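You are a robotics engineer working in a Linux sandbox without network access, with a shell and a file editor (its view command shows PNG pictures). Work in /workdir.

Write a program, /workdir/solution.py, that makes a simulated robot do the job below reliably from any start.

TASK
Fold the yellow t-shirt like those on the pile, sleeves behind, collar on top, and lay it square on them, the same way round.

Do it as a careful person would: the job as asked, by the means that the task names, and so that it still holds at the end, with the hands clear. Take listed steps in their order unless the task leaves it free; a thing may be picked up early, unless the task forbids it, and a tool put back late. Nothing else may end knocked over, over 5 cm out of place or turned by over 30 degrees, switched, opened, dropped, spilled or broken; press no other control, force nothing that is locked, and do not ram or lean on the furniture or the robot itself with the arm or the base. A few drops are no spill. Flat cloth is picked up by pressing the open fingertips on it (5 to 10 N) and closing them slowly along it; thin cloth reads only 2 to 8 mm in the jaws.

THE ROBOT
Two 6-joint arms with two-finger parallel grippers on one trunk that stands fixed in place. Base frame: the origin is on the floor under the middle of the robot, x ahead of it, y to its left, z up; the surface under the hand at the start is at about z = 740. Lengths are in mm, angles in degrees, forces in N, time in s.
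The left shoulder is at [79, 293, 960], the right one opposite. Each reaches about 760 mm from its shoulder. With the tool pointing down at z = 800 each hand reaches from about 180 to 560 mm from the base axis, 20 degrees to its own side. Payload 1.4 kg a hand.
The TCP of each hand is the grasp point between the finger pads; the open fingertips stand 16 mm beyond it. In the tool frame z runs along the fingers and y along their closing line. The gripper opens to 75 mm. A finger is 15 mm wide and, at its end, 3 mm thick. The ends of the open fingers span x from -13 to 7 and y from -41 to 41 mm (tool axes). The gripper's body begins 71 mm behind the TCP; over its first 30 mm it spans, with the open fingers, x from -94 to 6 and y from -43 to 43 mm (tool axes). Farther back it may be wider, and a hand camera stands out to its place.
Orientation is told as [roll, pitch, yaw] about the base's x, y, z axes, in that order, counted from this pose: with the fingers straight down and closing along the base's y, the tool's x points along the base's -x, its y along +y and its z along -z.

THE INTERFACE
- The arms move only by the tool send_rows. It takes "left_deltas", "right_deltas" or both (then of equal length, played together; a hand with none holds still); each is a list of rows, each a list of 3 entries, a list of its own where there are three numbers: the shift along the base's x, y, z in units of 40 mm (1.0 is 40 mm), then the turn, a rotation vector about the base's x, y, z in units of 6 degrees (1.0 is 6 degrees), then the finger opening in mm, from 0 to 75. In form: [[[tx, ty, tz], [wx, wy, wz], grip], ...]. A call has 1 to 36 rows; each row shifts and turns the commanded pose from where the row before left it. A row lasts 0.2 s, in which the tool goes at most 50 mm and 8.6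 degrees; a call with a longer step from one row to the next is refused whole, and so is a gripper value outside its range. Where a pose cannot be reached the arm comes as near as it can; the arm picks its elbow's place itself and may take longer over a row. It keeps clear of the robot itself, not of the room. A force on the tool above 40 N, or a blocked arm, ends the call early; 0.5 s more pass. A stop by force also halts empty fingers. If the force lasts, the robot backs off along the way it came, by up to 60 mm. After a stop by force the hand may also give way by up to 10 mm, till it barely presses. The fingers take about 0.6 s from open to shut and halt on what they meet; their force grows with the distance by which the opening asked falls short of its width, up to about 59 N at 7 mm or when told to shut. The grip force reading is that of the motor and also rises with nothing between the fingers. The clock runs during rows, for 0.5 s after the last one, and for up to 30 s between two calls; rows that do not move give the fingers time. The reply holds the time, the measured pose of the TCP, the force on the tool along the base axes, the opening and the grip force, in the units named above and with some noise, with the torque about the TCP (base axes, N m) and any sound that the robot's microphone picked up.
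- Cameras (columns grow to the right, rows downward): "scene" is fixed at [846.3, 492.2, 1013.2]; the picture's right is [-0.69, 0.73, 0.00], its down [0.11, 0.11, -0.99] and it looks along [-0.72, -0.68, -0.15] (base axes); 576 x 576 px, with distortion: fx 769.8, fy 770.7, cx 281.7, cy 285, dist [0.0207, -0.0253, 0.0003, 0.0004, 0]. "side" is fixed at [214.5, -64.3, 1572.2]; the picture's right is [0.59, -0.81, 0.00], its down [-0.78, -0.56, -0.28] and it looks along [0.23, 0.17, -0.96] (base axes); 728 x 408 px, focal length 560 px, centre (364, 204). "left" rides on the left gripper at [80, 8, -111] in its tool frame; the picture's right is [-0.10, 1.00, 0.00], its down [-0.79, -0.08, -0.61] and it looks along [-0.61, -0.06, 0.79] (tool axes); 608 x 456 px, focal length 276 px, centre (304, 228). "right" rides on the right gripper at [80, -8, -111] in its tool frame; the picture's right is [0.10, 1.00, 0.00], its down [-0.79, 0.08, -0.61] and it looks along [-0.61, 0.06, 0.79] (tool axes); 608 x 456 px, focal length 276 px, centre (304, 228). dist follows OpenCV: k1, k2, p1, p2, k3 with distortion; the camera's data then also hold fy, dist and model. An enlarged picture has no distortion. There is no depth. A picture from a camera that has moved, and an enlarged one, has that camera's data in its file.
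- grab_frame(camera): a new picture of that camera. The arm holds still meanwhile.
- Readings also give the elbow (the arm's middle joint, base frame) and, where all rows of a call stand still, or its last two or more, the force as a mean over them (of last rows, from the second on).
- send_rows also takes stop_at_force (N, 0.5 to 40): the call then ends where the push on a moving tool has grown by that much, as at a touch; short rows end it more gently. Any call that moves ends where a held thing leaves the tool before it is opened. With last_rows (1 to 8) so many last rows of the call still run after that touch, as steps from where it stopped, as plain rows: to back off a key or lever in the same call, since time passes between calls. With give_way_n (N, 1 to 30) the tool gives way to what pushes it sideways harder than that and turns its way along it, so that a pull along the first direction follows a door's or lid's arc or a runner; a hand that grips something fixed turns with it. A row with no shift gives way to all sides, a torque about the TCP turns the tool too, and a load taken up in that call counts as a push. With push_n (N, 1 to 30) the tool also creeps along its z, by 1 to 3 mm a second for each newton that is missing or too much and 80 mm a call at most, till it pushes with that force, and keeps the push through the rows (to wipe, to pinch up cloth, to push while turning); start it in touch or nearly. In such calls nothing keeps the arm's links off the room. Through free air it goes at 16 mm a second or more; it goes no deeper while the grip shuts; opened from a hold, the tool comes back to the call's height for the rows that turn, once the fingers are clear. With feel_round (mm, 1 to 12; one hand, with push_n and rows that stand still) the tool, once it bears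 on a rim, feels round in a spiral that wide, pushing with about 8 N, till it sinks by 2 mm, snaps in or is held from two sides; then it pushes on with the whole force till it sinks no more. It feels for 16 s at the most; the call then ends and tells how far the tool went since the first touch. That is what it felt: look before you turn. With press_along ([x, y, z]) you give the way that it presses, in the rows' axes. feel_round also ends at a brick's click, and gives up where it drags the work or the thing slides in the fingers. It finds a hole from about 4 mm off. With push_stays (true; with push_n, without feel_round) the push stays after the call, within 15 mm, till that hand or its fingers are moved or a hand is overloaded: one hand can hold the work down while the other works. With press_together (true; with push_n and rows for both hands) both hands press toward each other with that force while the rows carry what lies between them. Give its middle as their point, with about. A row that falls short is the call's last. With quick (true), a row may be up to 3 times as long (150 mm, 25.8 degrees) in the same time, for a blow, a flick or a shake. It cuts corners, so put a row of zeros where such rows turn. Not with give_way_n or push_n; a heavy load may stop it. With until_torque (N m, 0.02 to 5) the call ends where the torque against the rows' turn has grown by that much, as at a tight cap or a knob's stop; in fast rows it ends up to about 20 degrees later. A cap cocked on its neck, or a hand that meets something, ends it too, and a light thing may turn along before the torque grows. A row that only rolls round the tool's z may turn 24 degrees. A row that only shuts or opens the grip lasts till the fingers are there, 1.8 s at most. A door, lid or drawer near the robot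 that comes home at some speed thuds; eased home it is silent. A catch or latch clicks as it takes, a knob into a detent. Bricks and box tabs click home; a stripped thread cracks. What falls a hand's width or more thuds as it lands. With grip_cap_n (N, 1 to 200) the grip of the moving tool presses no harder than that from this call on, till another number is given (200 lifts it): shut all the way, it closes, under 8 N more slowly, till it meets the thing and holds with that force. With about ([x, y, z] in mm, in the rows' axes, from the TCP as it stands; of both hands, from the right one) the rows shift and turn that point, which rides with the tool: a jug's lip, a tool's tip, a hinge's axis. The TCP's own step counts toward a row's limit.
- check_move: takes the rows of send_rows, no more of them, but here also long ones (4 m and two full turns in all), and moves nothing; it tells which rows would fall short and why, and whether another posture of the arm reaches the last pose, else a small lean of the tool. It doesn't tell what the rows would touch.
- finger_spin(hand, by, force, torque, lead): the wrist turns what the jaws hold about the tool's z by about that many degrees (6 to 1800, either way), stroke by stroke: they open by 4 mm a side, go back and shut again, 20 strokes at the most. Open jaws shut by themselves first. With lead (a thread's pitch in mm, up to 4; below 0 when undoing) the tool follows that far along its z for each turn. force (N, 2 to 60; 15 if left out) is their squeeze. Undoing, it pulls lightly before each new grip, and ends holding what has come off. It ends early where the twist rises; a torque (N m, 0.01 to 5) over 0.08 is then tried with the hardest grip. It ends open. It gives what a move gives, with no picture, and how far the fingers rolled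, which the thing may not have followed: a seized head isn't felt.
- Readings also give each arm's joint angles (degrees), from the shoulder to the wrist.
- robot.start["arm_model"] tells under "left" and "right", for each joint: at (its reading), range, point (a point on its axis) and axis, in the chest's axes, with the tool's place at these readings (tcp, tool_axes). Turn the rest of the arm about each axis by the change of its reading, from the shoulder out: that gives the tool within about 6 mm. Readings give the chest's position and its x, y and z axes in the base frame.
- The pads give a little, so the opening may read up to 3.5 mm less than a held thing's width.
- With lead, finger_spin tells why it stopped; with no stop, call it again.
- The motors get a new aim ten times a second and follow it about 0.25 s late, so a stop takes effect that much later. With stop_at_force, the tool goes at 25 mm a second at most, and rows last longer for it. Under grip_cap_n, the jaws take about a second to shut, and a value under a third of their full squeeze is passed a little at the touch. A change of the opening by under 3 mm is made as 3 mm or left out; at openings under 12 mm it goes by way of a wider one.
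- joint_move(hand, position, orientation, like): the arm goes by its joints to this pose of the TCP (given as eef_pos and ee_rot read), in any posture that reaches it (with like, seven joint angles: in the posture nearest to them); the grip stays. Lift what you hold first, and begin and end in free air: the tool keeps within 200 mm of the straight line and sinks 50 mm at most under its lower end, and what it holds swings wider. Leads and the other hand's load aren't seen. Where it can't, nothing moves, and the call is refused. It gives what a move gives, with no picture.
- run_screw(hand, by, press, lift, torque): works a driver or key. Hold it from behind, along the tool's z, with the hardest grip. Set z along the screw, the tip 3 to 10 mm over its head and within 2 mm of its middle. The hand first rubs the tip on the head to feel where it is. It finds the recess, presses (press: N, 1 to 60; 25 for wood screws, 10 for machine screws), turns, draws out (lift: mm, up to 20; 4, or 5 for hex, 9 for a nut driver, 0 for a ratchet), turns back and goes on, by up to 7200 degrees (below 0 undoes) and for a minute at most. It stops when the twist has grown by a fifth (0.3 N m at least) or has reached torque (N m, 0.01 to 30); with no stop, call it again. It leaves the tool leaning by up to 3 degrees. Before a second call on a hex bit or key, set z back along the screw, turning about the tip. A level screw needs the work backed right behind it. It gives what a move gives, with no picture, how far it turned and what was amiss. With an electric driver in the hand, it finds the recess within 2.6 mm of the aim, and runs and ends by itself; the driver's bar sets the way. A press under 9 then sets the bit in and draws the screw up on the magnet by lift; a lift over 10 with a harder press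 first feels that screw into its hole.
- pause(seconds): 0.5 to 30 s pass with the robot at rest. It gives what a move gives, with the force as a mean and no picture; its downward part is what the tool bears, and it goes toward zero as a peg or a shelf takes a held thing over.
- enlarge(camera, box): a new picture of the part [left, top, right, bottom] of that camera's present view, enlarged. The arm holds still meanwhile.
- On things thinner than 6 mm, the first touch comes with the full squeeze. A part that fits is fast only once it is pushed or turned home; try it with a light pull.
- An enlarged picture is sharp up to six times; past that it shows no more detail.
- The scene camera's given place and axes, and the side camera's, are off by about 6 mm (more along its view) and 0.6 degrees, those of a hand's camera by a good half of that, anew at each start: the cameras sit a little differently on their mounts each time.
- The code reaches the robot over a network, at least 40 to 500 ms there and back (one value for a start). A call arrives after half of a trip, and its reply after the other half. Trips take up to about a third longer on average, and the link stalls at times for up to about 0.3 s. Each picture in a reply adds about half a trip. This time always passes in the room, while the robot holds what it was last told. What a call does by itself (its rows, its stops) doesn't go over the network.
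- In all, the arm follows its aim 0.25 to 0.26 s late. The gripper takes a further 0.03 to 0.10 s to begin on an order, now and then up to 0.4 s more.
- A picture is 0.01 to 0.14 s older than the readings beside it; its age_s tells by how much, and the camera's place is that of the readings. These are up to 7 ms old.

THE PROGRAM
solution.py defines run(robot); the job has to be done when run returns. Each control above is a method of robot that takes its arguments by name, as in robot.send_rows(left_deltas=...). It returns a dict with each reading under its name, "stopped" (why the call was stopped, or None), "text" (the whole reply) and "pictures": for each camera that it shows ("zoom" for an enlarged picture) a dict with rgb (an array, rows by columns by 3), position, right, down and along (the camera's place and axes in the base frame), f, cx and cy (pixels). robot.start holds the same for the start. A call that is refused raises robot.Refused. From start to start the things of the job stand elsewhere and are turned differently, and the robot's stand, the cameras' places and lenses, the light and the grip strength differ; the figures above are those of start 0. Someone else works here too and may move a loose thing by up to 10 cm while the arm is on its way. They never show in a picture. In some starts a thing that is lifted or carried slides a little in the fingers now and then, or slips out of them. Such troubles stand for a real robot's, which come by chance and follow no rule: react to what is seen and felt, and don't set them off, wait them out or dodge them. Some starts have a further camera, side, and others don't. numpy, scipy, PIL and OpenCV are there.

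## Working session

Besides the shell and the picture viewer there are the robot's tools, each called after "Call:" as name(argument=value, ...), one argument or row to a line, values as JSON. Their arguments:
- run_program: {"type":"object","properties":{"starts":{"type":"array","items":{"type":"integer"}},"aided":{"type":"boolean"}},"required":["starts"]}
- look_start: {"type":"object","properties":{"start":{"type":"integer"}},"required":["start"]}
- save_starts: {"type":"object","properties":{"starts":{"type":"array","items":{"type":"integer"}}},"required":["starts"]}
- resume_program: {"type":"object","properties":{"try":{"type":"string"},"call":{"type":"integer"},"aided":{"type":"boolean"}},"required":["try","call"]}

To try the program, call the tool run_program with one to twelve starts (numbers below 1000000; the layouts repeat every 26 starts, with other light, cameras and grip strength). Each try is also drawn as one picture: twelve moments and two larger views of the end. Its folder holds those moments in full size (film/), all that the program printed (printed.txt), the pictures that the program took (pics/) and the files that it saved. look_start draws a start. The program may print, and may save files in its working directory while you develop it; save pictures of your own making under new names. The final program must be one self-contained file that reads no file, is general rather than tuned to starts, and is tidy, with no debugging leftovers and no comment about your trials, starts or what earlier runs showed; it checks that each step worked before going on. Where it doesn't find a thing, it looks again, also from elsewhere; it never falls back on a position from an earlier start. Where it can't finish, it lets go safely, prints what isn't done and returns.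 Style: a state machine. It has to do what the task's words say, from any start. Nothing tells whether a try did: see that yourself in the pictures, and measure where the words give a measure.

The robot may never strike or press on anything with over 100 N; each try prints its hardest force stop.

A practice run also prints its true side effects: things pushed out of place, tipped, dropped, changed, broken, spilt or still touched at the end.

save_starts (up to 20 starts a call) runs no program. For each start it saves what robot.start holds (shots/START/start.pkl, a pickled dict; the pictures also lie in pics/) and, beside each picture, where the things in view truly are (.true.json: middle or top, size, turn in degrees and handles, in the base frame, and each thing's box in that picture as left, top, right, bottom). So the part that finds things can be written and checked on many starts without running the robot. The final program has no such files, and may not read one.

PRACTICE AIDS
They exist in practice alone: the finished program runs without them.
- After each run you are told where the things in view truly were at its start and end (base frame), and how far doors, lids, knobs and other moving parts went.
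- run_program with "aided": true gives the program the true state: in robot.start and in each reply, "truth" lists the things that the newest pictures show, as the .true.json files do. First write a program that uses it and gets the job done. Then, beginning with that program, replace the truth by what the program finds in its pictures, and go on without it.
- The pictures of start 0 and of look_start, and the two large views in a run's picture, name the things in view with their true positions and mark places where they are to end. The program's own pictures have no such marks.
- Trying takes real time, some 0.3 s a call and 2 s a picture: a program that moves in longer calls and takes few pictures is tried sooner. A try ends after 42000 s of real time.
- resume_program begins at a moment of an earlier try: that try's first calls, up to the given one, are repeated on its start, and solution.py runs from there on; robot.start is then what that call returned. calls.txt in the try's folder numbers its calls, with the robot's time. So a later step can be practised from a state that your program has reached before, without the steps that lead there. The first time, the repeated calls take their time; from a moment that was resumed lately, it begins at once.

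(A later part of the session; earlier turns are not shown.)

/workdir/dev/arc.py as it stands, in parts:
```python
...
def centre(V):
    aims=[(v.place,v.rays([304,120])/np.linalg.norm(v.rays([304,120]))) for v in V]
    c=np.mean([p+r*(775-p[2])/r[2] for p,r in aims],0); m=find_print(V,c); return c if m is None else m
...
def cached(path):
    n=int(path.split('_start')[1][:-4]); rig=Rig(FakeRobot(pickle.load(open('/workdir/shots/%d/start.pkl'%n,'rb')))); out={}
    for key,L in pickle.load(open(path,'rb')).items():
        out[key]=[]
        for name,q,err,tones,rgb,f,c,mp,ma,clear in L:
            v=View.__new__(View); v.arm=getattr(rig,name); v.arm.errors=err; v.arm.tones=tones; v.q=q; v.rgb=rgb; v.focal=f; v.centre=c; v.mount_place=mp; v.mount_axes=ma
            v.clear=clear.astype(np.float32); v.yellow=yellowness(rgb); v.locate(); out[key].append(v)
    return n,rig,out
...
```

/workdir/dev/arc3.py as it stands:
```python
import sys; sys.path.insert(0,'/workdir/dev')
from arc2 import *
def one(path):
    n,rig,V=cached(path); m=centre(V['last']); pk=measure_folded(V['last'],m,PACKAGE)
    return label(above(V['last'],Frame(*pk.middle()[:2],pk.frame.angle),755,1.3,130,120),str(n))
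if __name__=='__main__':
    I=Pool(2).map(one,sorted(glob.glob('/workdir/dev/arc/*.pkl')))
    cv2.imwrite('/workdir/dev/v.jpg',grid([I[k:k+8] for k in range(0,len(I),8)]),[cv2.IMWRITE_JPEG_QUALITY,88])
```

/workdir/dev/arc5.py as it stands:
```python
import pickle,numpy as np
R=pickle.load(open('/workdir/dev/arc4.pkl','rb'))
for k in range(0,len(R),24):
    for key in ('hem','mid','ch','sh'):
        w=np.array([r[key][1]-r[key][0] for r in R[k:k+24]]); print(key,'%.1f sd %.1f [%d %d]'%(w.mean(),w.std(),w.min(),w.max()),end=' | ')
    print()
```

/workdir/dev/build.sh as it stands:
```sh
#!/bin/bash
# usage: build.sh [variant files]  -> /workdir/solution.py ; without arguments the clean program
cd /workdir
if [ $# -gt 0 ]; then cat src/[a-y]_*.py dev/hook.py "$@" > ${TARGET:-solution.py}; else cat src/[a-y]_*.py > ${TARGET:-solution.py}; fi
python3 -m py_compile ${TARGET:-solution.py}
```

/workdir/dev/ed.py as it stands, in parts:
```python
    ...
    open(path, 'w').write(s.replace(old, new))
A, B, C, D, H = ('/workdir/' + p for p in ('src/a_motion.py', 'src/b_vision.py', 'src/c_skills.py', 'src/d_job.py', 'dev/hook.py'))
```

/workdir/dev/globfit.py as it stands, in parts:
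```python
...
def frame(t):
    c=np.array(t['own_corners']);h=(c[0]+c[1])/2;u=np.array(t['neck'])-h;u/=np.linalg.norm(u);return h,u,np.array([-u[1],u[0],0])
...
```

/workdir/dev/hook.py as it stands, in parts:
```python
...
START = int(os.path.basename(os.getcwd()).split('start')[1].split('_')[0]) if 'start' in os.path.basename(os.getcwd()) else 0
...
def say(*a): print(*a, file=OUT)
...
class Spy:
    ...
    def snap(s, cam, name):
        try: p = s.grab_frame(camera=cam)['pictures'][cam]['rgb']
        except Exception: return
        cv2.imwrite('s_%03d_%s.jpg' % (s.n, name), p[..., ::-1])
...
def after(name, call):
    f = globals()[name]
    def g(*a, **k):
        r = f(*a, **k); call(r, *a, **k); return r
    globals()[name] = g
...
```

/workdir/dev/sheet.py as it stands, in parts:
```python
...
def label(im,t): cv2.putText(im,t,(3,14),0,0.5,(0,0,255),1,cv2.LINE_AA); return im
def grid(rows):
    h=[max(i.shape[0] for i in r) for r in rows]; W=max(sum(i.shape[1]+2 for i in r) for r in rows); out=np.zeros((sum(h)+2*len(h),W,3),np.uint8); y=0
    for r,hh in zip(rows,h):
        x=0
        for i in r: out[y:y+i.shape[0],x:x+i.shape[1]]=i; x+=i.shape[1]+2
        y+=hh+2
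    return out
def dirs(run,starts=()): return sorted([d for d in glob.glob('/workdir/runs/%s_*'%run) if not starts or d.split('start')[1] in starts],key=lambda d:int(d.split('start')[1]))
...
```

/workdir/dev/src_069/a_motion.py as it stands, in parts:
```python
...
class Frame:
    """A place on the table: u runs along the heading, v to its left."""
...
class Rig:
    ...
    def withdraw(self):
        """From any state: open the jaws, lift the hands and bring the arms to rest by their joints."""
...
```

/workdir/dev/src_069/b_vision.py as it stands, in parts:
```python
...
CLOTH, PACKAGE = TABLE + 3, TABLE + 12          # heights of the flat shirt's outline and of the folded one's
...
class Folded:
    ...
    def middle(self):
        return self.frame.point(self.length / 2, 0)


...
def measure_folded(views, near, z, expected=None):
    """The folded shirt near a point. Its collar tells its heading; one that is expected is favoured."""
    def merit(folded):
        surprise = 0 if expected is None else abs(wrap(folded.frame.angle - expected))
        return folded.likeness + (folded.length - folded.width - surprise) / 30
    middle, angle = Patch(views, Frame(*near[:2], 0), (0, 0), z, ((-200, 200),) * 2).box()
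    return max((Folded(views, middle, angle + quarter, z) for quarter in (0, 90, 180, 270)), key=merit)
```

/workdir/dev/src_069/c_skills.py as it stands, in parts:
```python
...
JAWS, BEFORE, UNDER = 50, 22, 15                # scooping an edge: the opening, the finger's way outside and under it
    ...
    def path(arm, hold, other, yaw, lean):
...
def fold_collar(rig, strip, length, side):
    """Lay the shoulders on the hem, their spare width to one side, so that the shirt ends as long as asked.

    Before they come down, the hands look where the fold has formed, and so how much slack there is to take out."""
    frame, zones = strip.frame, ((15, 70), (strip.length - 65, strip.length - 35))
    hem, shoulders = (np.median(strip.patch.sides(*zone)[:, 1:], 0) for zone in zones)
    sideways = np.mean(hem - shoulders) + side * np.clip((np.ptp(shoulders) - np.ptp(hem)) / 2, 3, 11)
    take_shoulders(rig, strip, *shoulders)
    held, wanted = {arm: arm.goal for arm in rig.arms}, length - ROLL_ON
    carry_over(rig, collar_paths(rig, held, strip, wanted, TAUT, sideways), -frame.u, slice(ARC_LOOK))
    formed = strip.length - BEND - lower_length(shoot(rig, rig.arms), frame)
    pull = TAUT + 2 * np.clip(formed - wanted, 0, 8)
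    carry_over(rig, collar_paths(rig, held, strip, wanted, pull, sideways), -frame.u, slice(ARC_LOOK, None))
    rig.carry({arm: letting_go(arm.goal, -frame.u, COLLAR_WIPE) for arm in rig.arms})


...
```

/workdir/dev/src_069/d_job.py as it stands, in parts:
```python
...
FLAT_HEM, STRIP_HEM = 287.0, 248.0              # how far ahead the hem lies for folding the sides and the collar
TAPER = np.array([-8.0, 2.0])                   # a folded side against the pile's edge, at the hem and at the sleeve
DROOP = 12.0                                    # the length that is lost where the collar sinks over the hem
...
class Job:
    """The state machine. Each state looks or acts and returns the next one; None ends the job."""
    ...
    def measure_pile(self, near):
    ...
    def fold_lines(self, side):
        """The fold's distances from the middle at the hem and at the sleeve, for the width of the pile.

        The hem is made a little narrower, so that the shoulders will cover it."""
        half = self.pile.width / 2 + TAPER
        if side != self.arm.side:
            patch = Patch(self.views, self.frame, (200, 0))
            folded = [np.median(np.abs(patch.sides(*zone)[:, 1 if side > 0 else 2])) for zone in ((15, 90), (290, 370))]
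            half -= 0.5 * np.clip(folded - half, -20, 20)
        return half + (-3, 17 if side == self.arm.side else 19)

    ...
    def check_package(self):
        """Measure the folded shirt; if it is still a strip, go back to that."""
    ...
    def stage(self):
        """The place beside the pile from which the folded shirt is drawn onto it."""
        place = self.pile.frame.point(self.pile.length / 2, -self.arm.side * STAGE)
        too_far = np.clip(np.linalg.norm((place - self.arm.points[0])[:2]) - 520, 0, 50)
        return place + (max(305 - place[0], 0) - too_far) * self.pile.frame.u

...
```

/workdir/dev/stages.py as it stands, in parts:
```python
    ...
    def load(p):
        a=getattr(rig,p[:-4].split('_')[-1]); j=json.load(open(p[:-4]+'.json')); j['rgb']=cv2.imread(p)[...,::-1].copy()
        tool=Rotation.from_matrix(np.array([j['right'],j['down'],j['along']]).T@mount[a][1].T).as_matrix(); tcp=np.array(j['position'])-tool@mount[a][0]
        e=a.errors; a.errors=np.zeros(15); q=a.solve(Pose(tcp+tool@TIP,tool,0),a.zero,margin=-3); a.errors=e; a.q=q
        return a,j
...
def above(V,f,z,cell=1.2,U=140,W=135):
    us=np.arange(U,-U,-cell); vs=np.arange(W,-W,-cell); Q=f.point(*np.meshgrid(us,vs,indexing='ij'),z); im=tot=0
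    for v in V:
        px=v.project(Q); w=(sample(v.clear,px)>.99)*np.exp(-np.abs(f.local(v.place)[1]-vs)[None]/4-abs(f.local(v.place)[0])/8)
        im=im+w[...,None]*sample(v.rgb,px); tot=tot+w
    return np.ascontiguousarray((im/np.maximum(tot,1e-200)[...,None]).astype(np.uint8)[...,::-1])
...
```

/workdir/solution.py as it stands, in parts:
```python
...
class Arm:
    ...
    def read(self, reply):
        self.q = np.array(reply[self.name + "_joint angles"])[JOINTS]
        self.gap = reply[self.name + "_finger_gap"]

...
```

View /workdir/dev/v.jpg

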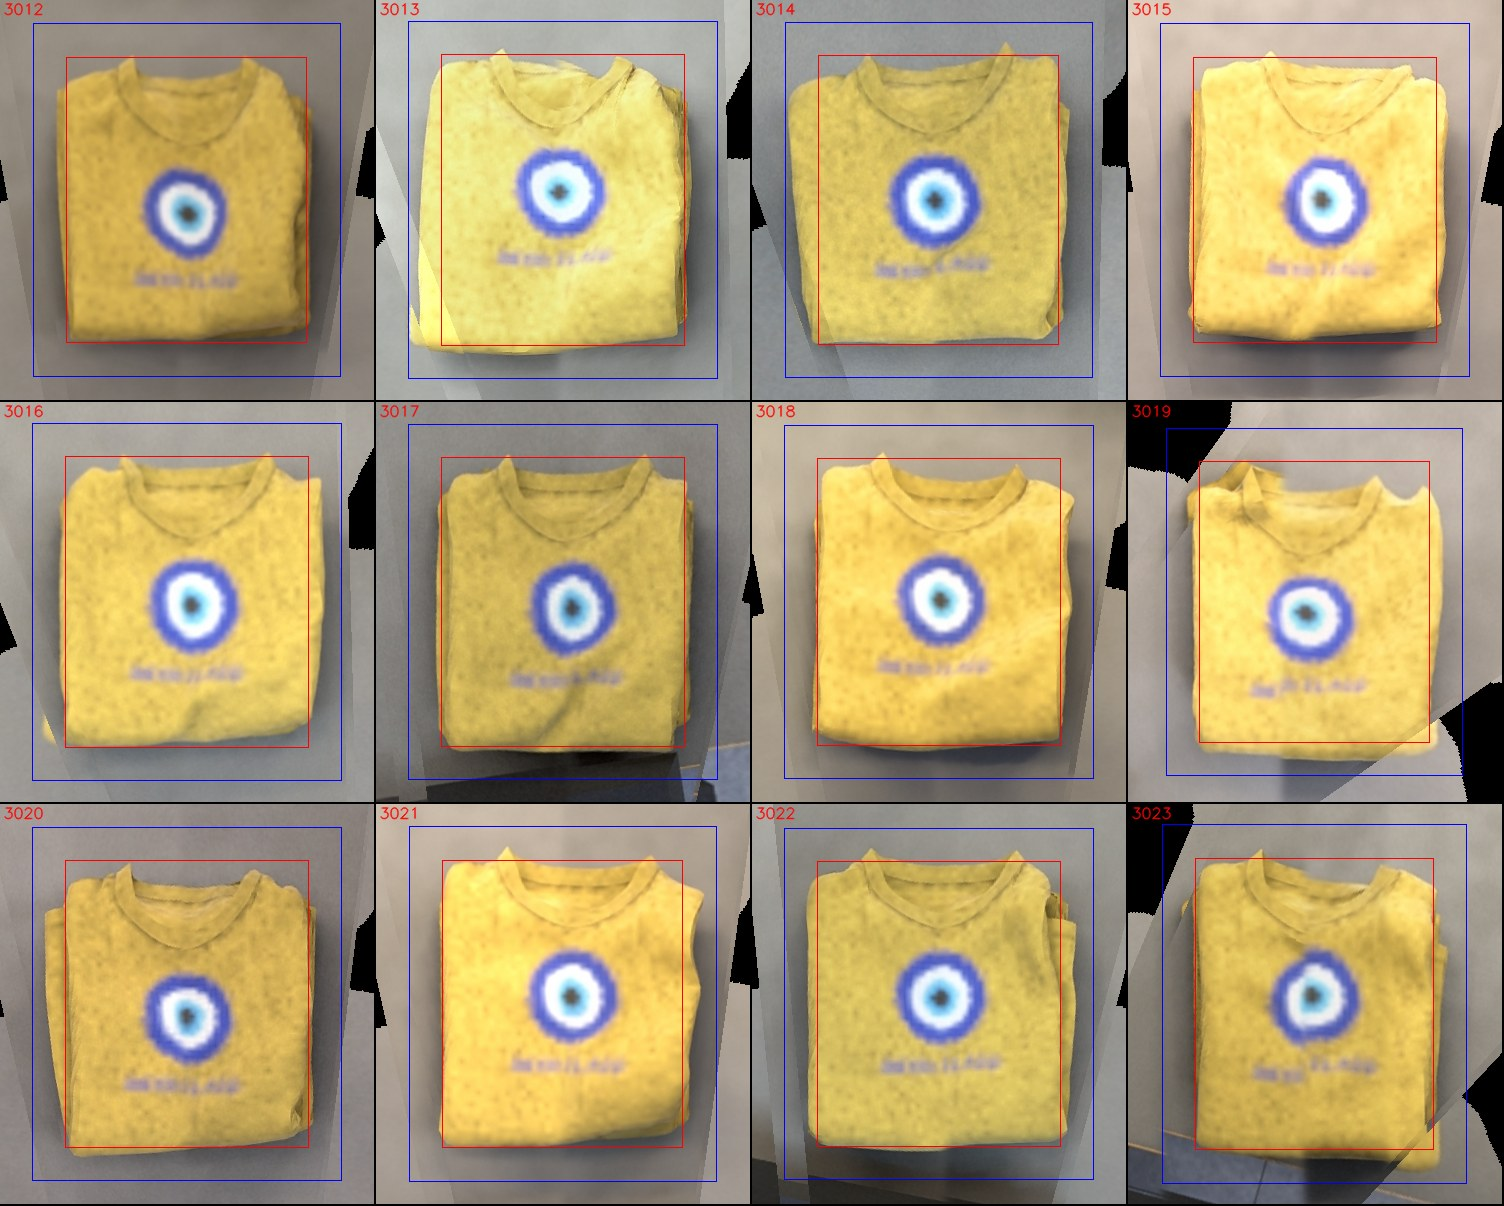

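```bash
cd /workdir && python3 dev/stages.py 069:3020 069:3022 069:3013 069:3023 069:3012 && cp dev/v.jpg dev/v2.jpg && mkdir -p dev/arc_old && mv dev/arc/* dev/arc_old/ && python3 dev/arc.py 069 && python3 dev/arc3.py && python3 dev/arc4.py >/dev/null 2>&1; python3 dev/arc5.py; python3 - <<'E'
import pickle,cv2,numpy as np
for r in pickle.load(open('/workdir/dev/arc4.pkl','rb')): print(r['n'],r['hem'],r['mid'],r['ch'],r['sh'],r['low'].T.ravel())
a,b=cv2.imread('/workdir/dev/v2.jpg'),cv2.imread('/workdir/dev/v.jpg'); W=max(a.shape[1],b.shape[1])
cv2.imwrite('/workdir/dev/v.jpg',np.vstack([np.pad(i,((0,0),(0,W-i.shape[1]),(0,0))) for i in (a,b)]))
E
```

```text
hem 177.4 sd 7.4 [162 194] | mid 180.7 sd 6.7 [168 192] | ch 175.1 sd 4.5 [164 186] | sh 169.2 sd 5.5 [158 182] | 
hem 174.9 sd 6.0 [162 192] | mid 180.5 sd 4.9 [170 192] | ch 178.2 sd 4.1 [170 186] | sh 174.2 sd 4.7 [164 182] | 
2964 [-89.  89.] [-87.  89.] [-85.  87.] [-85.  83.] [  3.   3. 221. 217.]
2965 [-91.  89.] [-91.  93.] [-89.  87.] [-85.  83.] [  4.   3. 215. 214.]
2966 [-89.  89.] [-91.  93.] [-87.  87.] [-83.  79.] [  7.   5. 220. 218.]
2967 [-89.  87.] [-87.  89.] [-87.  87.] [-87.  87.] [  3.   1. 219. 221.]
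2968 [-89.  83.] [-89.  93.] [-89.  89.] [-91.  87.] [  8.   9. 224. 225.]
2969 [-91.  87.] [-93.  95.] [-92.  91.] [-93.  89.] [  6.   2. 219. 212.]
2970 [-95.  91.] [-95.  97.] [-89.  89.] [-87.  83.] [ 10.  11. 241. 225.]
2971 [-81.  81.] [-83.  85.] [-81.  83.] [-85.  79.] [  8.   4. 220. 217.]
2972 [-93.  93.] [-95.  93.] [-87.  89.] [-83.  85.] [  3.  11. 225. 232.]
2973 [-91.  89.] [-93.  93.] [-89.  89.] [-87.  83.] [  8.   8. 223. 216.]
2974 [-89.  85.] [-87.  89.] [-87.  87.] [-87.  81.] [  4.   6. 220. 213.]
2975 [-87.  89.] [-87.  87.] [-87.  87.] [-83.  81.] [ 13.   4. 228. 222.]
2976 [-87.  85.] [-87.  87.] [-87.  89.] [-91.  87.] [  6.   6. 214. 214.]
2977 [-87.  87.] [-89.  89.] [-87.  89.] [-87.  85.] [  7.   4. 218. 217.]
2978 [-91.  91.] [-91.  91.] [-87.  87.] [-87.  81.] [  5.   6. 229. 221.]
2979 [-81.  81.] [-85.  83.] [-85.  87.] [-83.  83.] [  5.   8. 209. 222.]
2980 [-87.  85.] [-89.  91.] [-85.  85.] [-85.  83.] [  9.  10. 225. 225.]
2981 [-87.  86.] [-87.  89.] [-83.  85.] [-79.  79.] [  9.   9. 229. 226.]
2982 [-88.  87.] [-89.  89.] [-85.  87.] [-83.  81.] [  6.   9. 239. 230.]
2983 [-89.  87.] [-87.  87.] [-85.  87.] [-83.  83.] [ 14.  11. 226. 231.]
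2984 [-95.  93.] [-91.  95.] [-89.  89.] [-89.  83.] [  9.   4. 213. 209.]
2985 [-88.  87.] [-93.  93.] [-93.  93.] [-89.  89.] [  9.  13. 219. 212.]
2986 [-97.  97.] [-95.  97.] [-89.  89.] [-87.  81.] [  4.   9. 210. 230.]
2987 [-95.  93.] [-93.  95.] [-89.  91.] [-85.  83.] [  2.  10. 215. 221.]
2988 [-87.  87.] [-91.  89.] [-89.  89.] [-87.  85.] [  1.   3. 214. 210.]
2989 [-87.  89.] [-93.  93.] [-91.  93.] [-91.  89.] [  7.   8. 227. 227.]
3002 [-85.  79.] [-85.  87.] [-87.  87.] [-91.  87.] [ 14.   9. 213. 208.]
3003 [-87.  85.] [-89.  91.] [-89.  89.] [-89.  87.] [  4.   3. 203. 206.]
3004 [-89.  87.] [-91.  91.] [-91.  91.] [-89.  85.] [  2.   6. 226. 221.]
3005 [-89.  87.] [-89.  91.] [-87.  87.] [-85.  83.] [  6.   6. 215. 217.]
3006 [-89.  86.] [-89.  91.] [-89.  91.] [-89.  87.] [ 12.  13. 218. 214.]
3007 [-91.  88.] [-91.  93.] [-87.  89.] [-89.  85.] [  7.   9. 219. 219.]
3008 [-81.  81.] [-85.  85.] [-85.  87.] [-87.  85.] [  6.   4. 220. 213.]
3009 [-85.  87.] [-89.  89.] [-87.  89.] [-85.  83.] [ 12.   6. 211. 208.]
3010 [-97.  95.] [-95.  97.] [-91.  91.] [-87.  87.] [  4.  10. 218. 232.]
3011 [-93.  93.] [-95.  95.] [-93.  93.] [-91.  89.] [  7.   8. 206. 209.]
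2990 [-84.  83.] [-89.  89.] [-89.  89.] [-89.  87.] [  7.   9. 222. 230.]
2991 [-89.  87.] [-89.  91.] [-91.  91.] [-91.  87.] [  5.   7. 225. 226.]
2992 [-87.  87.] [-87.  89.] [-85.  85.] [-83.  81.] [  2.   4. 222. 221.]
2993 [-87.  87.] [-91.  91.] [-91.  91.] [-93.  89.] [  5.   2. 216. 206.]
2994 [-87.  85.] [-89.  89.] [-91.  91.] [-91.  89.] [  4.   3. 205. 208.]
2995 [-86.  89.] [-89.  89.] [-89.  89.] [-87.  87.] [  3.   3. 212. 211.]
2996 [-89.  87.] [-89.  91.] [-89.  89.] [-89.  87.] [  7.  13. 220. 222.]
2997 [-87.  87.] [-89.  89.] [-85.  87.] [-83.  81.] [ 12.  11. 212. 211.]
2998 [-91.  91.] [-89.  89.] [-87.  87.] [-87.  83.] [  3.   7. 214. 206.]
2999 [-89.  87.] [-89.  91.] [-89.  89.] [-89.  85.] [  5.   5. 216. 213.]
3000 [-89.  87.] [-91.  91.] [-89.  91.] [-89.  85.] [  9.   8. 220. 216.]
3001 [-89.  83.] [-91.  97.] [-91.  91.] [-91.  85.] [  8.   6. 218. 221.]
```

View /workdir/dev/v.jpg

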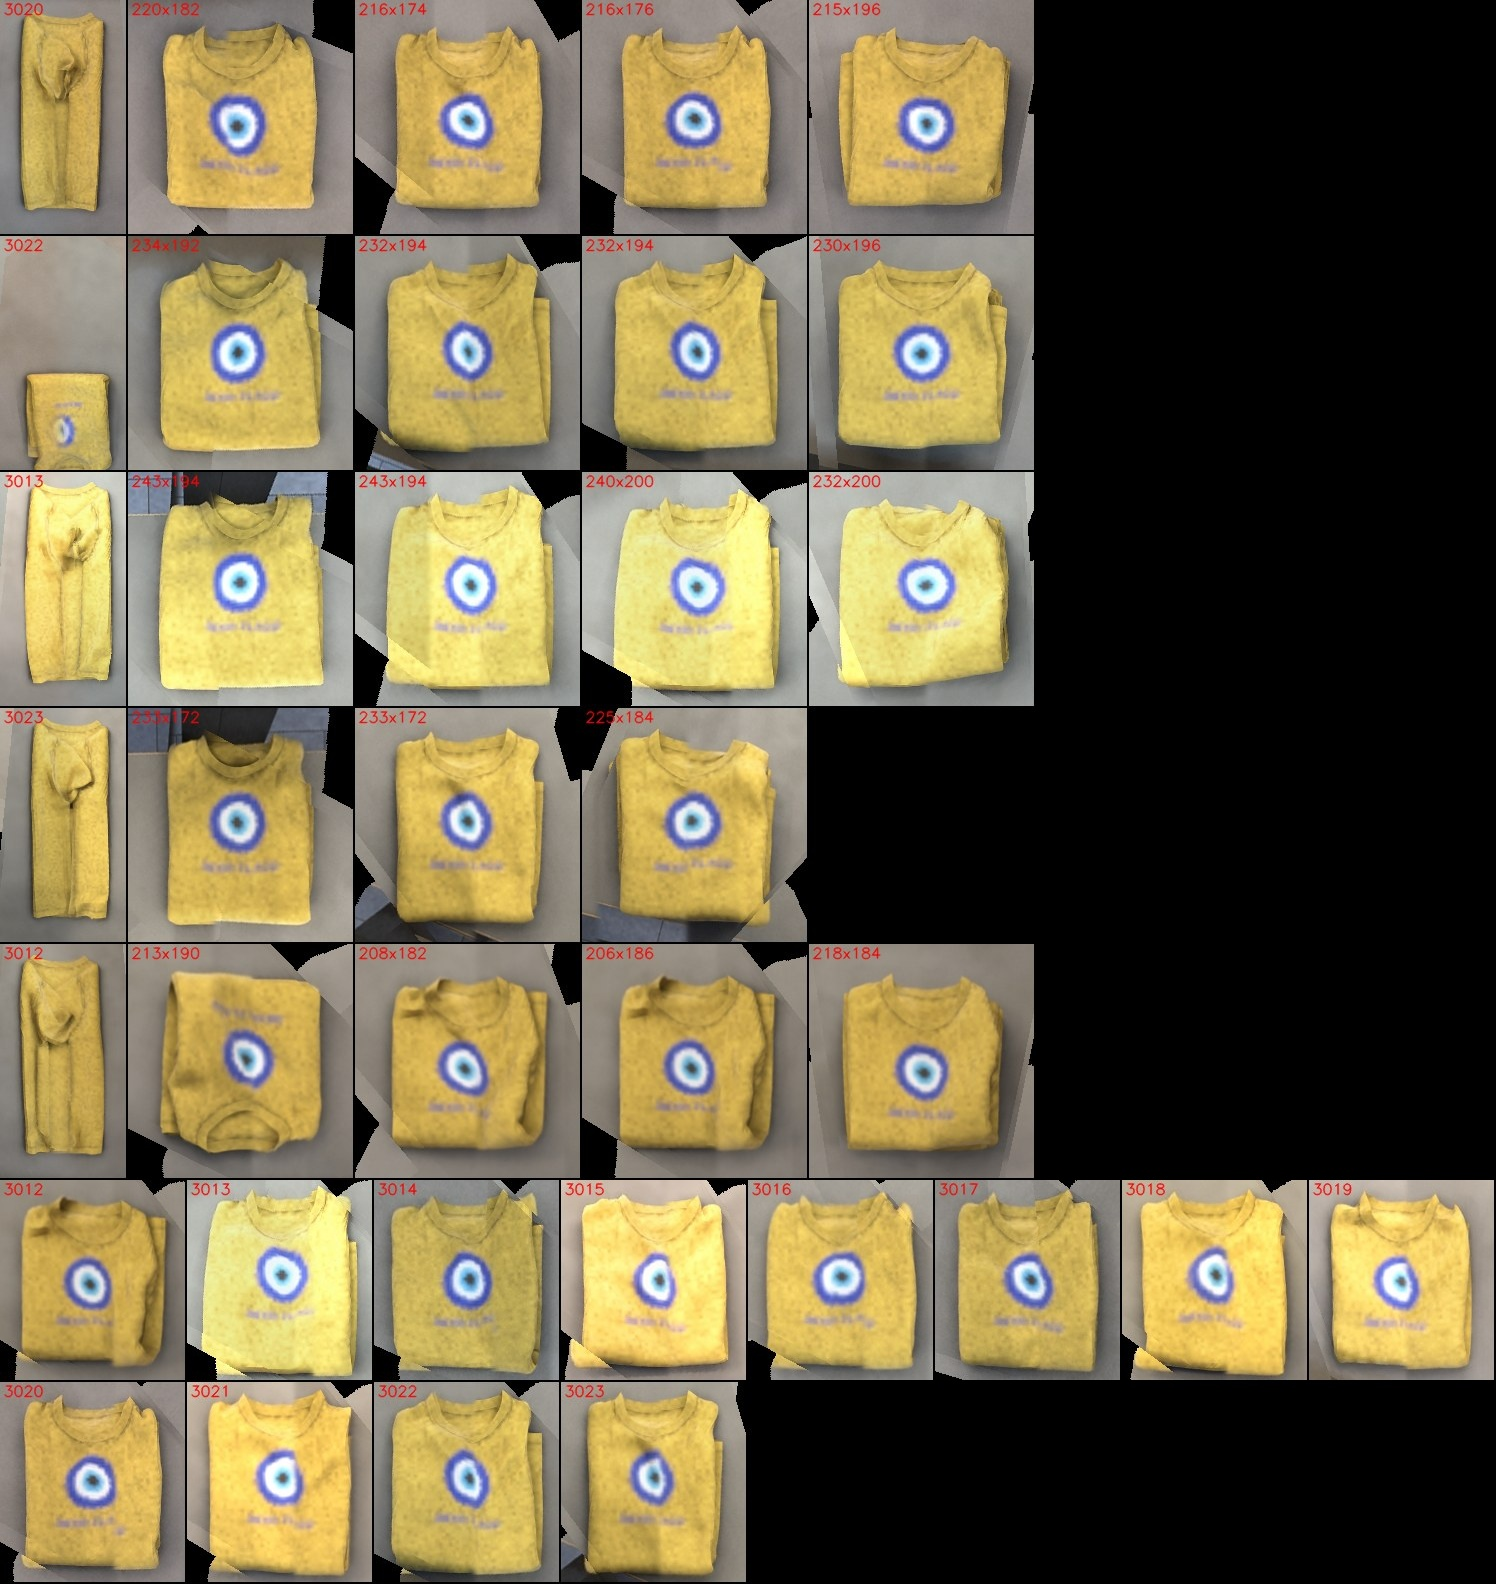

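```bash
cd /workdir && grep -n "UNDER" dev/v*.py dev/x*.py dev/src_*/c_skills.py | grep -v "skim(" | cut -c1-170; python3 - <<'E'
import glob
for n in ('069_start3020','069_start3022','067_start2998','067_start2997','065_start3006','065_start3010'):
    L=[l.split() for l in open('/workdir/runs/%s/calls.txt'%n) if l[0].isdigit()]
    g=[k for k,l in enumerate(L) if l[3]=='grab_frame']
    print(n,len(L),[L[k][0] for k in g[-34:]])
E
```

```text
dev/src_043/c_skills.py:76:JAWS, BEFORE, UNDER = 50, 22, 15                # scooping up an edge: the opening, and the finger's way outside and under it
dev/src_045/c_skills.py:79:JAWS, BEFORE, UNDER = 50, 22, 15                # scooping an edge: the opening, the finger's way outside and under it
dev/src_051/c_skills.py:80:JAWS, BEFORE, UNDER = 50, 22, 15                # scooping an edge: the opening, the finger's way outside and under it
dev/src_052/c_skills.py:80:JAWS, BEFORE, UNDER = 50, 22, 15                # scooping an edge: the opening, the finger's way outside and under it
dev/src_055/c_skills.py:82:JAWS, BEFORE, UNDER = 50, 22, 15                # scooping an edge: the opening, the finger's way outside and under it
dev/src_065/c_skills.py:82:JAWS, BEFORE, UNDER = 50, 22, 15                # scooping an edge: the opening, the finger's way outside and under it
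dev/src_069/c_skills.py:82:JAWS, BEFORE, UNDER = 50, 22, 15                # scooping an edge: the opening, the finger's way outside and under it
dev/src_old7/c_skills.py:68:JAWS, BEFORE, UNDER = 50, 22, 23                # scooping up an edge: the opening, and the finger's way outside and under it
dev/src_old8/c_skills.py:76:JAWS, BEFORE, UNDER = 50, 22, 15                # scooping up an edge: the opening, and the finger's way outside and under it
069_start3020 306 ['134', '138', '139', '153', '154', '158', '159', '163', '164', '178', '179', '188', '192', '196', '200', '204', '216', '220', '224', '228', '232', '242', '246', '250', '254', '258', '262', '266', '270', '274', '292', '296', '300', '304']
069_start3022 313 ['152', '156', '157', '161', '162', '173', '174', '185', '186', '190', '191', '197', '201', '205', '209', '213', '224', '228', '232', '236', '240', '251', '255', '259', '263', '267', '271', '275', '279', '283', '299', '303', '307', '311']
067_start2998 276 ['102', '103', '108', '120', '134', '135', '139', '140', '153', '154', '158', '159', '163', '164', '176', '177', '187', '191', '195', '199', '203', '213', '217', '221', '225', '229', '233', '237', '241', '245', '262', '266', '270', '274']
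067_start2997 307 ['137', '141', '142', '156', '157', '161', '162', '166', '167', '176', '177', '188', '192', '196', '200', '204', '216', '220', '224', '228', '232', '244', '248', '252', '256', '260', '264', '268', '272', '276', '293', '297', '301', '305']
065_start3006 371 ['193', '197', '201', '212', '216', '220', '224', '228', '239', '243', '247', '251', '255', '259', '263', '267', '271', '293', '297', '301', '305', '309', '313', '317', '321', '325', '329', '333', '337', '341', '357', '361', '365', '369']
065_start3010 338 ['160', '170', '171', '180', '184', '188', '192', '196', '207', '211', '215', '219', '223', '227', '231', '235', '239', '261', '265', '269', '273', '277', '281', '285', '289', '293', '297', '301', '305', '309', '324', '328', '332', '336']
```

```bash
cd /workdir && cat > dev/x5.py <<'E'

def run(robot):
    spy = Spy(robot); spy.start = {**pickle.load(open('/workdir/shots/%d/start.pkl' % START, 'rb')), **robot.start}
    job = Job(spy); data = pickle.load(open(glob.glob('/workdir/dev/arc*/*_start%d.pkl' % START)[0], 'rb'))
    for name, q, err, tones, *_ in data['strip']: a = getattr(job.rig, name); a.errors, a.tones = err, tones
    job.rig.withdraw(); job.arm = job.rig.right
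    job.measure_pile(np.array(pickle.load(open('/workdir/dev/piles.pkl', 'rb'))[START % 26], float))
    job.middle, job.angle = job.stage(), job.pile.frame.angle; job.check_package()
    job.find_shirt = job.lay_on; job.finish = None
    try: job.run()
    except Exception as e: say(traceback.format_exc()); print('CRASH', repr(e)[:150])
after('skim', lambda r, rig, arm, *a: rig.robot.snap(arm.name, 'skim'))
after('scoop', lambda r, rig, arm, *a: rig.robot.snap(arm.name, 'scoop'))
_smooth2 = smooth_out
def smooth_out(rig, arm, outward):
    say('GAP', arm.gap); rig.robot.snap(arm.name, 'laid'); _smooth2(rig, arm, outward)
E
echo "UNDER = 23" > dev/x6.py; dev/build.sh dev/x5.py dev/x6.py; python3 -c "
import pickle; print(sorted(pickle.load(open('dev/piles.pkl','rb'))))"
```

```text
[0, 1, 2, 3, 4, 5, 6, 7, 8, 9, 10, 11, 12, 13, 14, 15, 16, 17, 18, 19, 20, 21, 23, 24, 25]
```

Call:
resume_program(
  try="069_start3020",
  call=270,
  aided=true,
)

```text
start 3020: the program ran to its end; ended at 455 s after 73 calls; force stops 0; side effects: none; picture: runs/071_start3020/film.png
truly, at the start (base frame, mm): yellow t-shirt middle [430.0, 33.0, 742.0], its own corners (two of the hem, then the upper outer ends) [[202.0, -138.0, 742.0], [195.0, 195.0, 742.0], [540.0, 288.0, 743.0], [550.0, -217.0, 743.0]], the middle of its top edge [633.0, 37.0, 742.0], 100% lying open; folded yellow t-shirt middle [444.0, -409.0, 792.0], turned -104.0 degrees; folded yellow t-shirt middle [445.0, -422.0, 771.0], turned -103.0 degrees; folded yellow t-shirt middle [451.0, -415.0, 750.0], turned -106.0 degrees
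truly, at the end (base frame, mm): yellow t-shirt middle [437.0, -400.0, 816.0], its own corners (two of the hem, then the upper outer ends) [[529.0, -392.0, 811.0], [511.0, -443.0, 817.0], [462.0, -366.0, 812.0], [449.0, -467.0, 826.0]], the middle of its top edge [540.0, -439.0, 805.0], 27% lying open; folded yellow t-shirt middle [444.0, -409.0, 792.0], turned -104.0 degrees; folded yellow t-shirt middle [445.0, -422.0, 771.0], turned -103.0 degrees; folded yellow t-shirt middle [451.0, -415.0, 750.0], turned -106.0 degrees
The shirt lies folded on the pile.
```

Call:
resume_program(
  try="069_start3022",
  call=279,
  aided=true,
)

```text
start 3022: the program ran to its end; ended at 412 s after 71 calls; force stops 0; side effects: none; picture: runs/072_start3022/film.png
truly, at the start (base frame, mm): yellow t-shirt middle [476.0, 107.0, 742.0], its own corners (two of the hem, then the upper outer ends) [[298.0, -117.0, 742.0], [208.0, 204.0, 742.0], [517.0, 381.0, 743.0], [655.0, -105.0, 743.0]], the middle of its top edge [671.0, 162.0, 742.0], 100% lying open; folded yellow t-shirt middle [318.0, -292.0, 792.0], turned -79.0 degrees; folded yellow t-shirt middle [325.0, -293.0, 771.0], turned -78.0 degrees; folded yellow t-shirt middle [329.0, -286.0, 750.0], turned -81.0 degrees
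truly, at the end (base frame, mm): yellow t-shirt middle [304.0, -285.0, 815.0], its own corners (two of the hem, then the upper outer ends) [[367.0, -248.0, 811.0], [381.0, -315.0, 813.0], [318.0, -231.0, 812.0], [338.0, -318.0, 815.0]], the middle of its top edge [422.0, -278.0, 804.0], 28% lying open; folded yellow t-shirt middle [318.0, -293.0, 792.0], turned -79.0 degrees; folded yellow t-shirt middle [325.0, -293.0, 771.0], turned -78.0 degrees; folded yellow t-shirt middle [329.0, -286.0, 750.0], turned -81.0 degrees
The shirt lies folded on the pile.
```

Call:
resume_program(
  try="067_start2998",
  call=241,
  aided=true,
)

```text
start 2998: the program ran to its end; ended at 397 s after 73 calls; force stops 0; side effects: none; picture: runs/073_start2998/film.png
truly, at the start (base frame, mm): yellow t-shirt middle [476.0, 73.0, 742.0], its own corners (two of the hem, then the upper outer ends) [[313.0, -161.0, 742.0], [202.0, 153.0, 742.0], [500.0, 349.0, 743.0], [668.0, -127.0, 743.0]], the middle of its top edge [667.0, 141.0, 742.0], 100% lying open; folded yellow t-shirt middle [367.0, -401.0, 792.0], turned -103.0 degrees; folded yellow t-shirt middle [368.0, -414.0, 771.0], turned -102.0 degrees; folded yellow t-shirt middle [374.0, -408.0, 750.0], turned -105.0 degrees
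truly, at the end (base frame, mm): yellow t-shirt middle [353.0, -404.0, 815.0], its own corners (two of the hem, then the upper outer ends) [[439.0, -374.0, 811.0], [410.0, -468.0, 814.0], [390.0, -385.0, 807.0], [366.0, -472.0, 828.0]], the middle of its top edge [461.0, -453.0, 806.0], 29% lying open; folded yellow t-shirt middle [367.0, -401.0, 792.0], turned -103.0 degrees; folded yellow t-shirt middle [368.0, -414.0, 771.0], turned -102.0 degrees; folded yellow t-shirt middle [374.0, -408.0, 750.0], turned -105.0 degrees
The shirt lies folded on the pile.
```

Call:
resume_program(
  try="067_start2997",
  call=272,
  aided=true,
)

```text
start 2997: the program ran to its end; ended at 388 s after 72 calls; force stops 0; side effects: none; picture: runs/074_start2997/film.png
truly, at the start (base frame, mm): yellow t-shirt middle [489.0, -35.0, 742.0], its own corners (two of the hem, then the upper outer ends) [[241.0, -177.0, 742.0], [276.0, 154.0, 742.0], [630.0, 204.0, 743.0], [577.0, -298.0, 743.0]], the middle of its top edge [691.0, -57.0, 742.0], 100% lying open; folded yellow t-shirt middle [345.0, -413.0, 792.0], turned -75.0 degrees; folded yellow t-shirt middle [351.0, -416.0, 771.0], turned -74.0 degrees; folded yellow t-shirt middle [355.0, -407.0, 750.0], turned -77.0 degrees
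truly, at the end (base frame, mm): yellow t-shirt middle [329.0, -418.0, 816.0], its own corners (two of the hem, then the upper outer ends) [[389.0, -366.0, 813.0], [389.0, -436.0, 819.0], [342.0, -367.0, 814.0], [359.0, -453.0, 822.0]], the middle of its top edge [426.0, -385.0, 804.0], 28% lying open; folded yellow t-shirt middle [345.0, -413.0, 792.0], turned -75.0 degrees; folded yellow t-shirt middle [351.0, -416.0, 771.0], turned -74.0 degrees; folded yellow t-shirt middle [355.0, -407.0, 750.0], turned -77.0 degrees
The shirt lies folded on the pile.
```

Call:
resume_program(
  try="065_start3006",
  call=267,
  aided=true,
)

```text
start 3006: the program ran to its end; ended at 423 s after 72 calls; force stops 0; side effects: none; picture: runs/075_start3006/film.png
truly, at the start (base frame, mm): yellow t-shirt middle [520.0, 83.0, 742.0], its own corners (two of the hem, then the upper outer ends) [[281.0, -73.0, 742.0], [297.0, 260.0, 742.0], [646.0, 330.0, 743.0], [623.0, -175.0, 743.0]], the middle of its top edge [723.0, 73.0, 742.0], 100% lying open; folded yellow t-shirt middle [421.0, -392.0, 792.0], turned -121.0 degrees; folded yellow t-shirt middle [418.0, -396.0, 771.0], turned -120.0 degrees; folded yellow t-shirt middle [426.0, -394.0, 750.0], turned -122.0 degrees
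truly, at the end (base frame, mm): yellow t-shirt middle [414.0, -377.0, 814.0], its own corners (two of the hem, then the upper outer ends) [[483.0, -398.0, 811.0], [449.0, -452.0, 817.0], [478.0, -354.0, 812.0], [423.0, -435.0, 823.0]], the middle of its top edge [513.0, -438.0, 804.0], 29% lying open; folded yellow t-shirt middle [421.0, -392.0, 792.0], turned -121.0 degrees; folded yellow t-shirt middle [418.0, -396.0, 771.0], turned -120.0 degrees; folded yellow t-shirt middle [426.0, -394.0, 750.0], turned -122.0 degrees
The shirt lies folded on the pile.
```

```bash
cd /workdir && dev/build.sh && cat > dev/laid.py <<'E'
"""laid.py RUN ...: resumed lay_on tries"""
import sys; sys.path.insert(0,'/workdir/dev')
from arc import *
rows=[]
for d in [d for r in sys.argv[1:] for d in dirs(r)]:
    n=int(d.split('start')[1]); _,r0,_=cached(glob.glob('/workdir/dev/arc*/*_start%d.pkl'%n)[0]); row=[]
    print(d[-13:],*[l.strip()[:60] for l in open(d+'/out.txt') if l.split()[0] in ('GAP','OVERHANG','MARK','TROUBLE')])
    for kind,z in (('',755),('inspect',825)):
        rig,V=sys.modules['lib']._load_views(sorted(glob.glob(d+'/v_??_%s.pkl'%(kind or 'check_package')))[-1 if kind else 0]); rig.right.tones=r0.right.tones
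        pk=measure_folded(V,centre(V),PACKAGE if z<790 else 805); row.append(label(above(V,Frame(*pk.middle()[:2],pk.frame.angle),z,1.2,135,125),d[-13:]))
    for k in ('skim','scoop','laid'): row.insert(-1,cv2.resize(cv2.imread(sorted(glob.glob(d+'/s_*_%s.jpg'%k))[-1])[::-1,::-1][130:430,104:504],(300,225)))
    rows.append(row)
cv2.imwrite('/workdir/dev/v.jpg',grid(rows),[cv2.IMWRITE_JPEG_QUALITY,88])
E
python3 dev/laid.py 071 072 073 074 075
```

```text
071_start3020 GAP 6.0 OVERHANG [-3.0 5.4 0.0 16.0] MARK [6.6 0.8 32.7]
072_start3022 GAP 6.5 OVERHANG [-1.0 7.4 2.0 12.0] MARK [13.0 -2.9 24.3]
073_start2998 GAP 8.4 OVERHANG [-1.0 7.5 2.0 8.0] MARK [13.7 -17.7 31.5]
074_start2997 GAP 7.4 OVERHANG [3.0 -1.8 12.0 6.0] MARK [17.5 2.4 32.6]
075_start3006 GAP 7.0 OVERHANG [1.0 5.4 0.0 18.0] MARK [10.9 9.8 29.5]
```

View /workdir/dev/v.jpg

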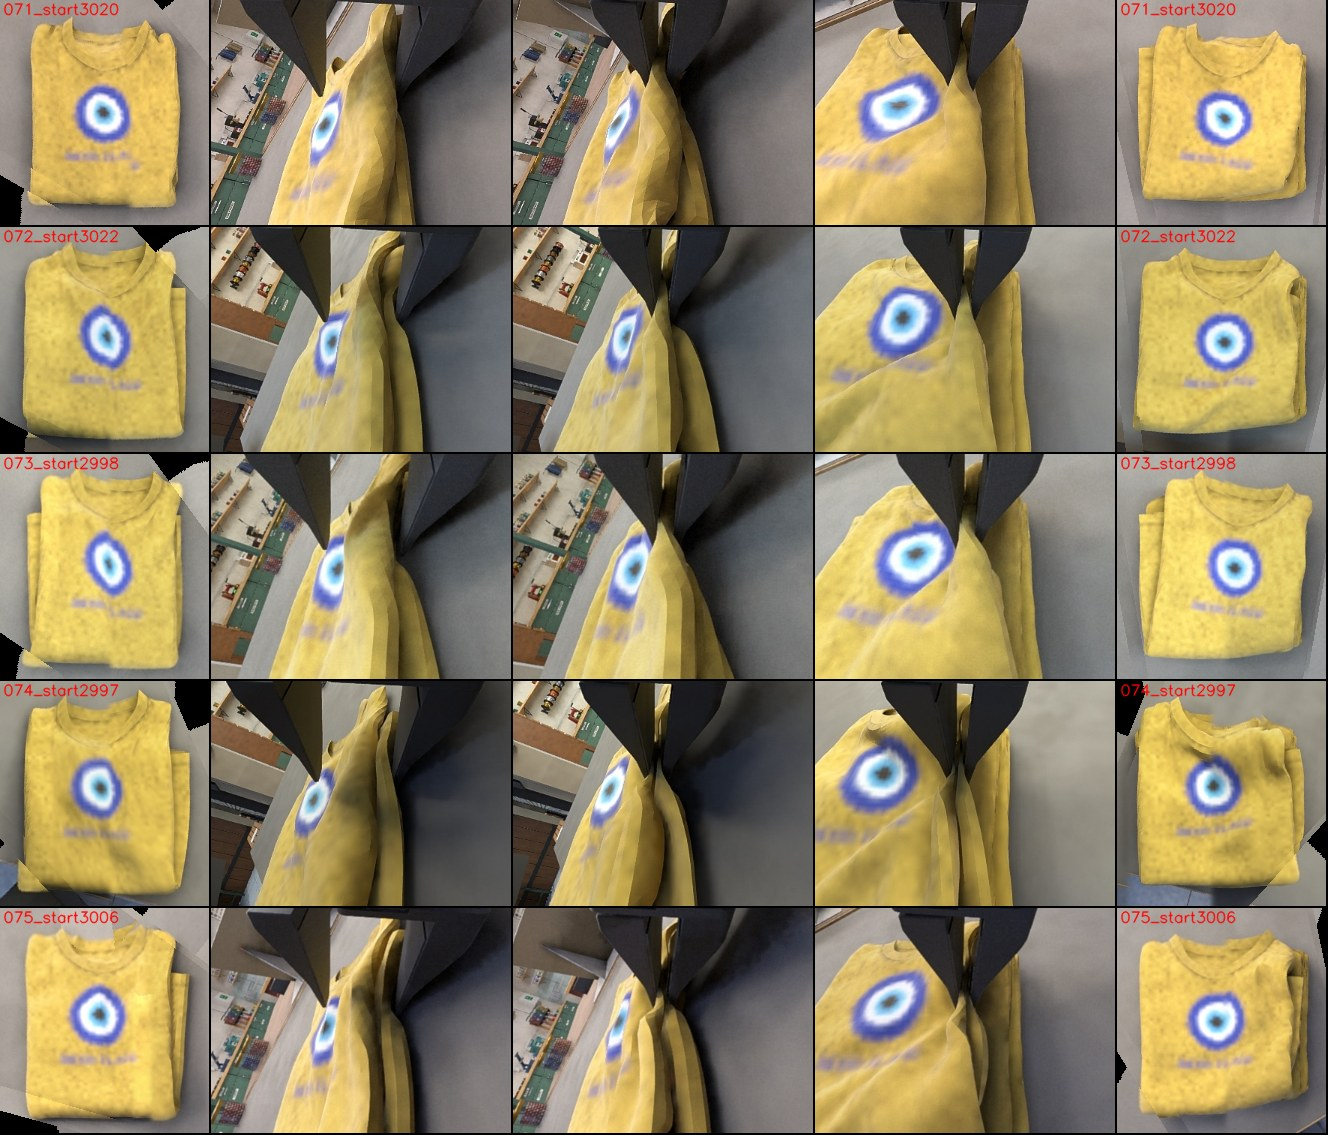

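```bash
cd /workdir && cmp solution.py dev/solution_069.py && mv dev/arc/*3022* dev/arc_old/ && python3 dev/arc4.py >/dev/null 2>&1; python3 dev/arc5.py; python3 - <<'E'
import pickle
for r in pickle.load(open('/workdir/dev/arc4.pkl','rb')): print(r['n'],*['%s %d'%(k,r[k][1]-r[k][0]) for k in ('hem','mid','ch','sh')],'cc',r['cc'])
E
```

```text
hem 167.6 sd 5.0 [162 179] | mid 177.1 sd 5.8 [166 190] | ch 177.8 sd 4.9 [168 184] | sh 174.9 sd 5.9 [164 184] | 
3012 hem 168 mid 176 ch 172 sh 168 cc 0.0
3013 hem 179 mid 190 ch 184 sh 174 cc 5.0
3014 hem 164 mid 178 ch 182 sh 184 cc 6.0
3015 hem 174 mid 184 ch 182 sh 182 cc 5.0
3016 hem 165 mid 178 ch 182 sh 176 cc -3.0
3017 hem 170 mid 176 ch 176 sh 174 cc -2.0
3018 hem 168 mid 174 ch 178 sh 170 cc -1.0
3019 hem 162 mid 174 ch 174 sh 174 cc -10.0
3020 hem 162 mid 174 ch 176 sh 176 cc -6.0
3021 hem 168 mid 178 ch 182 sh 182 cc -3.0
3023 hem 164 mid 166 ch 168 sh 164 cc -3.0
```

```bash
cd /workdir && python3 - <<'E'
def sub(path, old, new):
    s=open(path).read(); assert s.count(old)==1,(path,old); open(path,'w').write(s.replace(old,new))
c,d='src/c_skills.py','src/d_job.py'
sub(c,"/ 2, 3, 11)","/ 2, 3, 7)")
sub(c,"JAWS, BEFORE, UNDER = 50, 22, 15","JAWS, BEFORE, UNDER = 50, 22, 18")
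sub(d,"TAPER = np.array([-8.0, 2.0]) ","TAPER = np.array([-11.0, 0.0])")
sub(d,"half + (-3, 17 if side == self.arm.side else 19)","half + (-5, 22 if side == self.arm.side else 24)")
E
dev/build.sh && diff solution.py dev/solution_069.py | grep '^<'; cp solution.py dev/solution_076.py; cp -r src dev/src_076
```

```text
< JAWS, BEFORE, UNDER = 50, 22, 18                # scooping an edge: the opening, the finger's way outside and under it
<     sideways = np.mean(hem - shoulders) + side * np.clip((np.ptp(shoulders) - np.ptp(hem)) / 2, 3, 7)
< TAPER = np.array([-11.0, 0.0])                  # a folded side against the pile's edge, at the hem and at the sleeve
<         return half + (-5, 22 if side == self.arm.side else 24)
```

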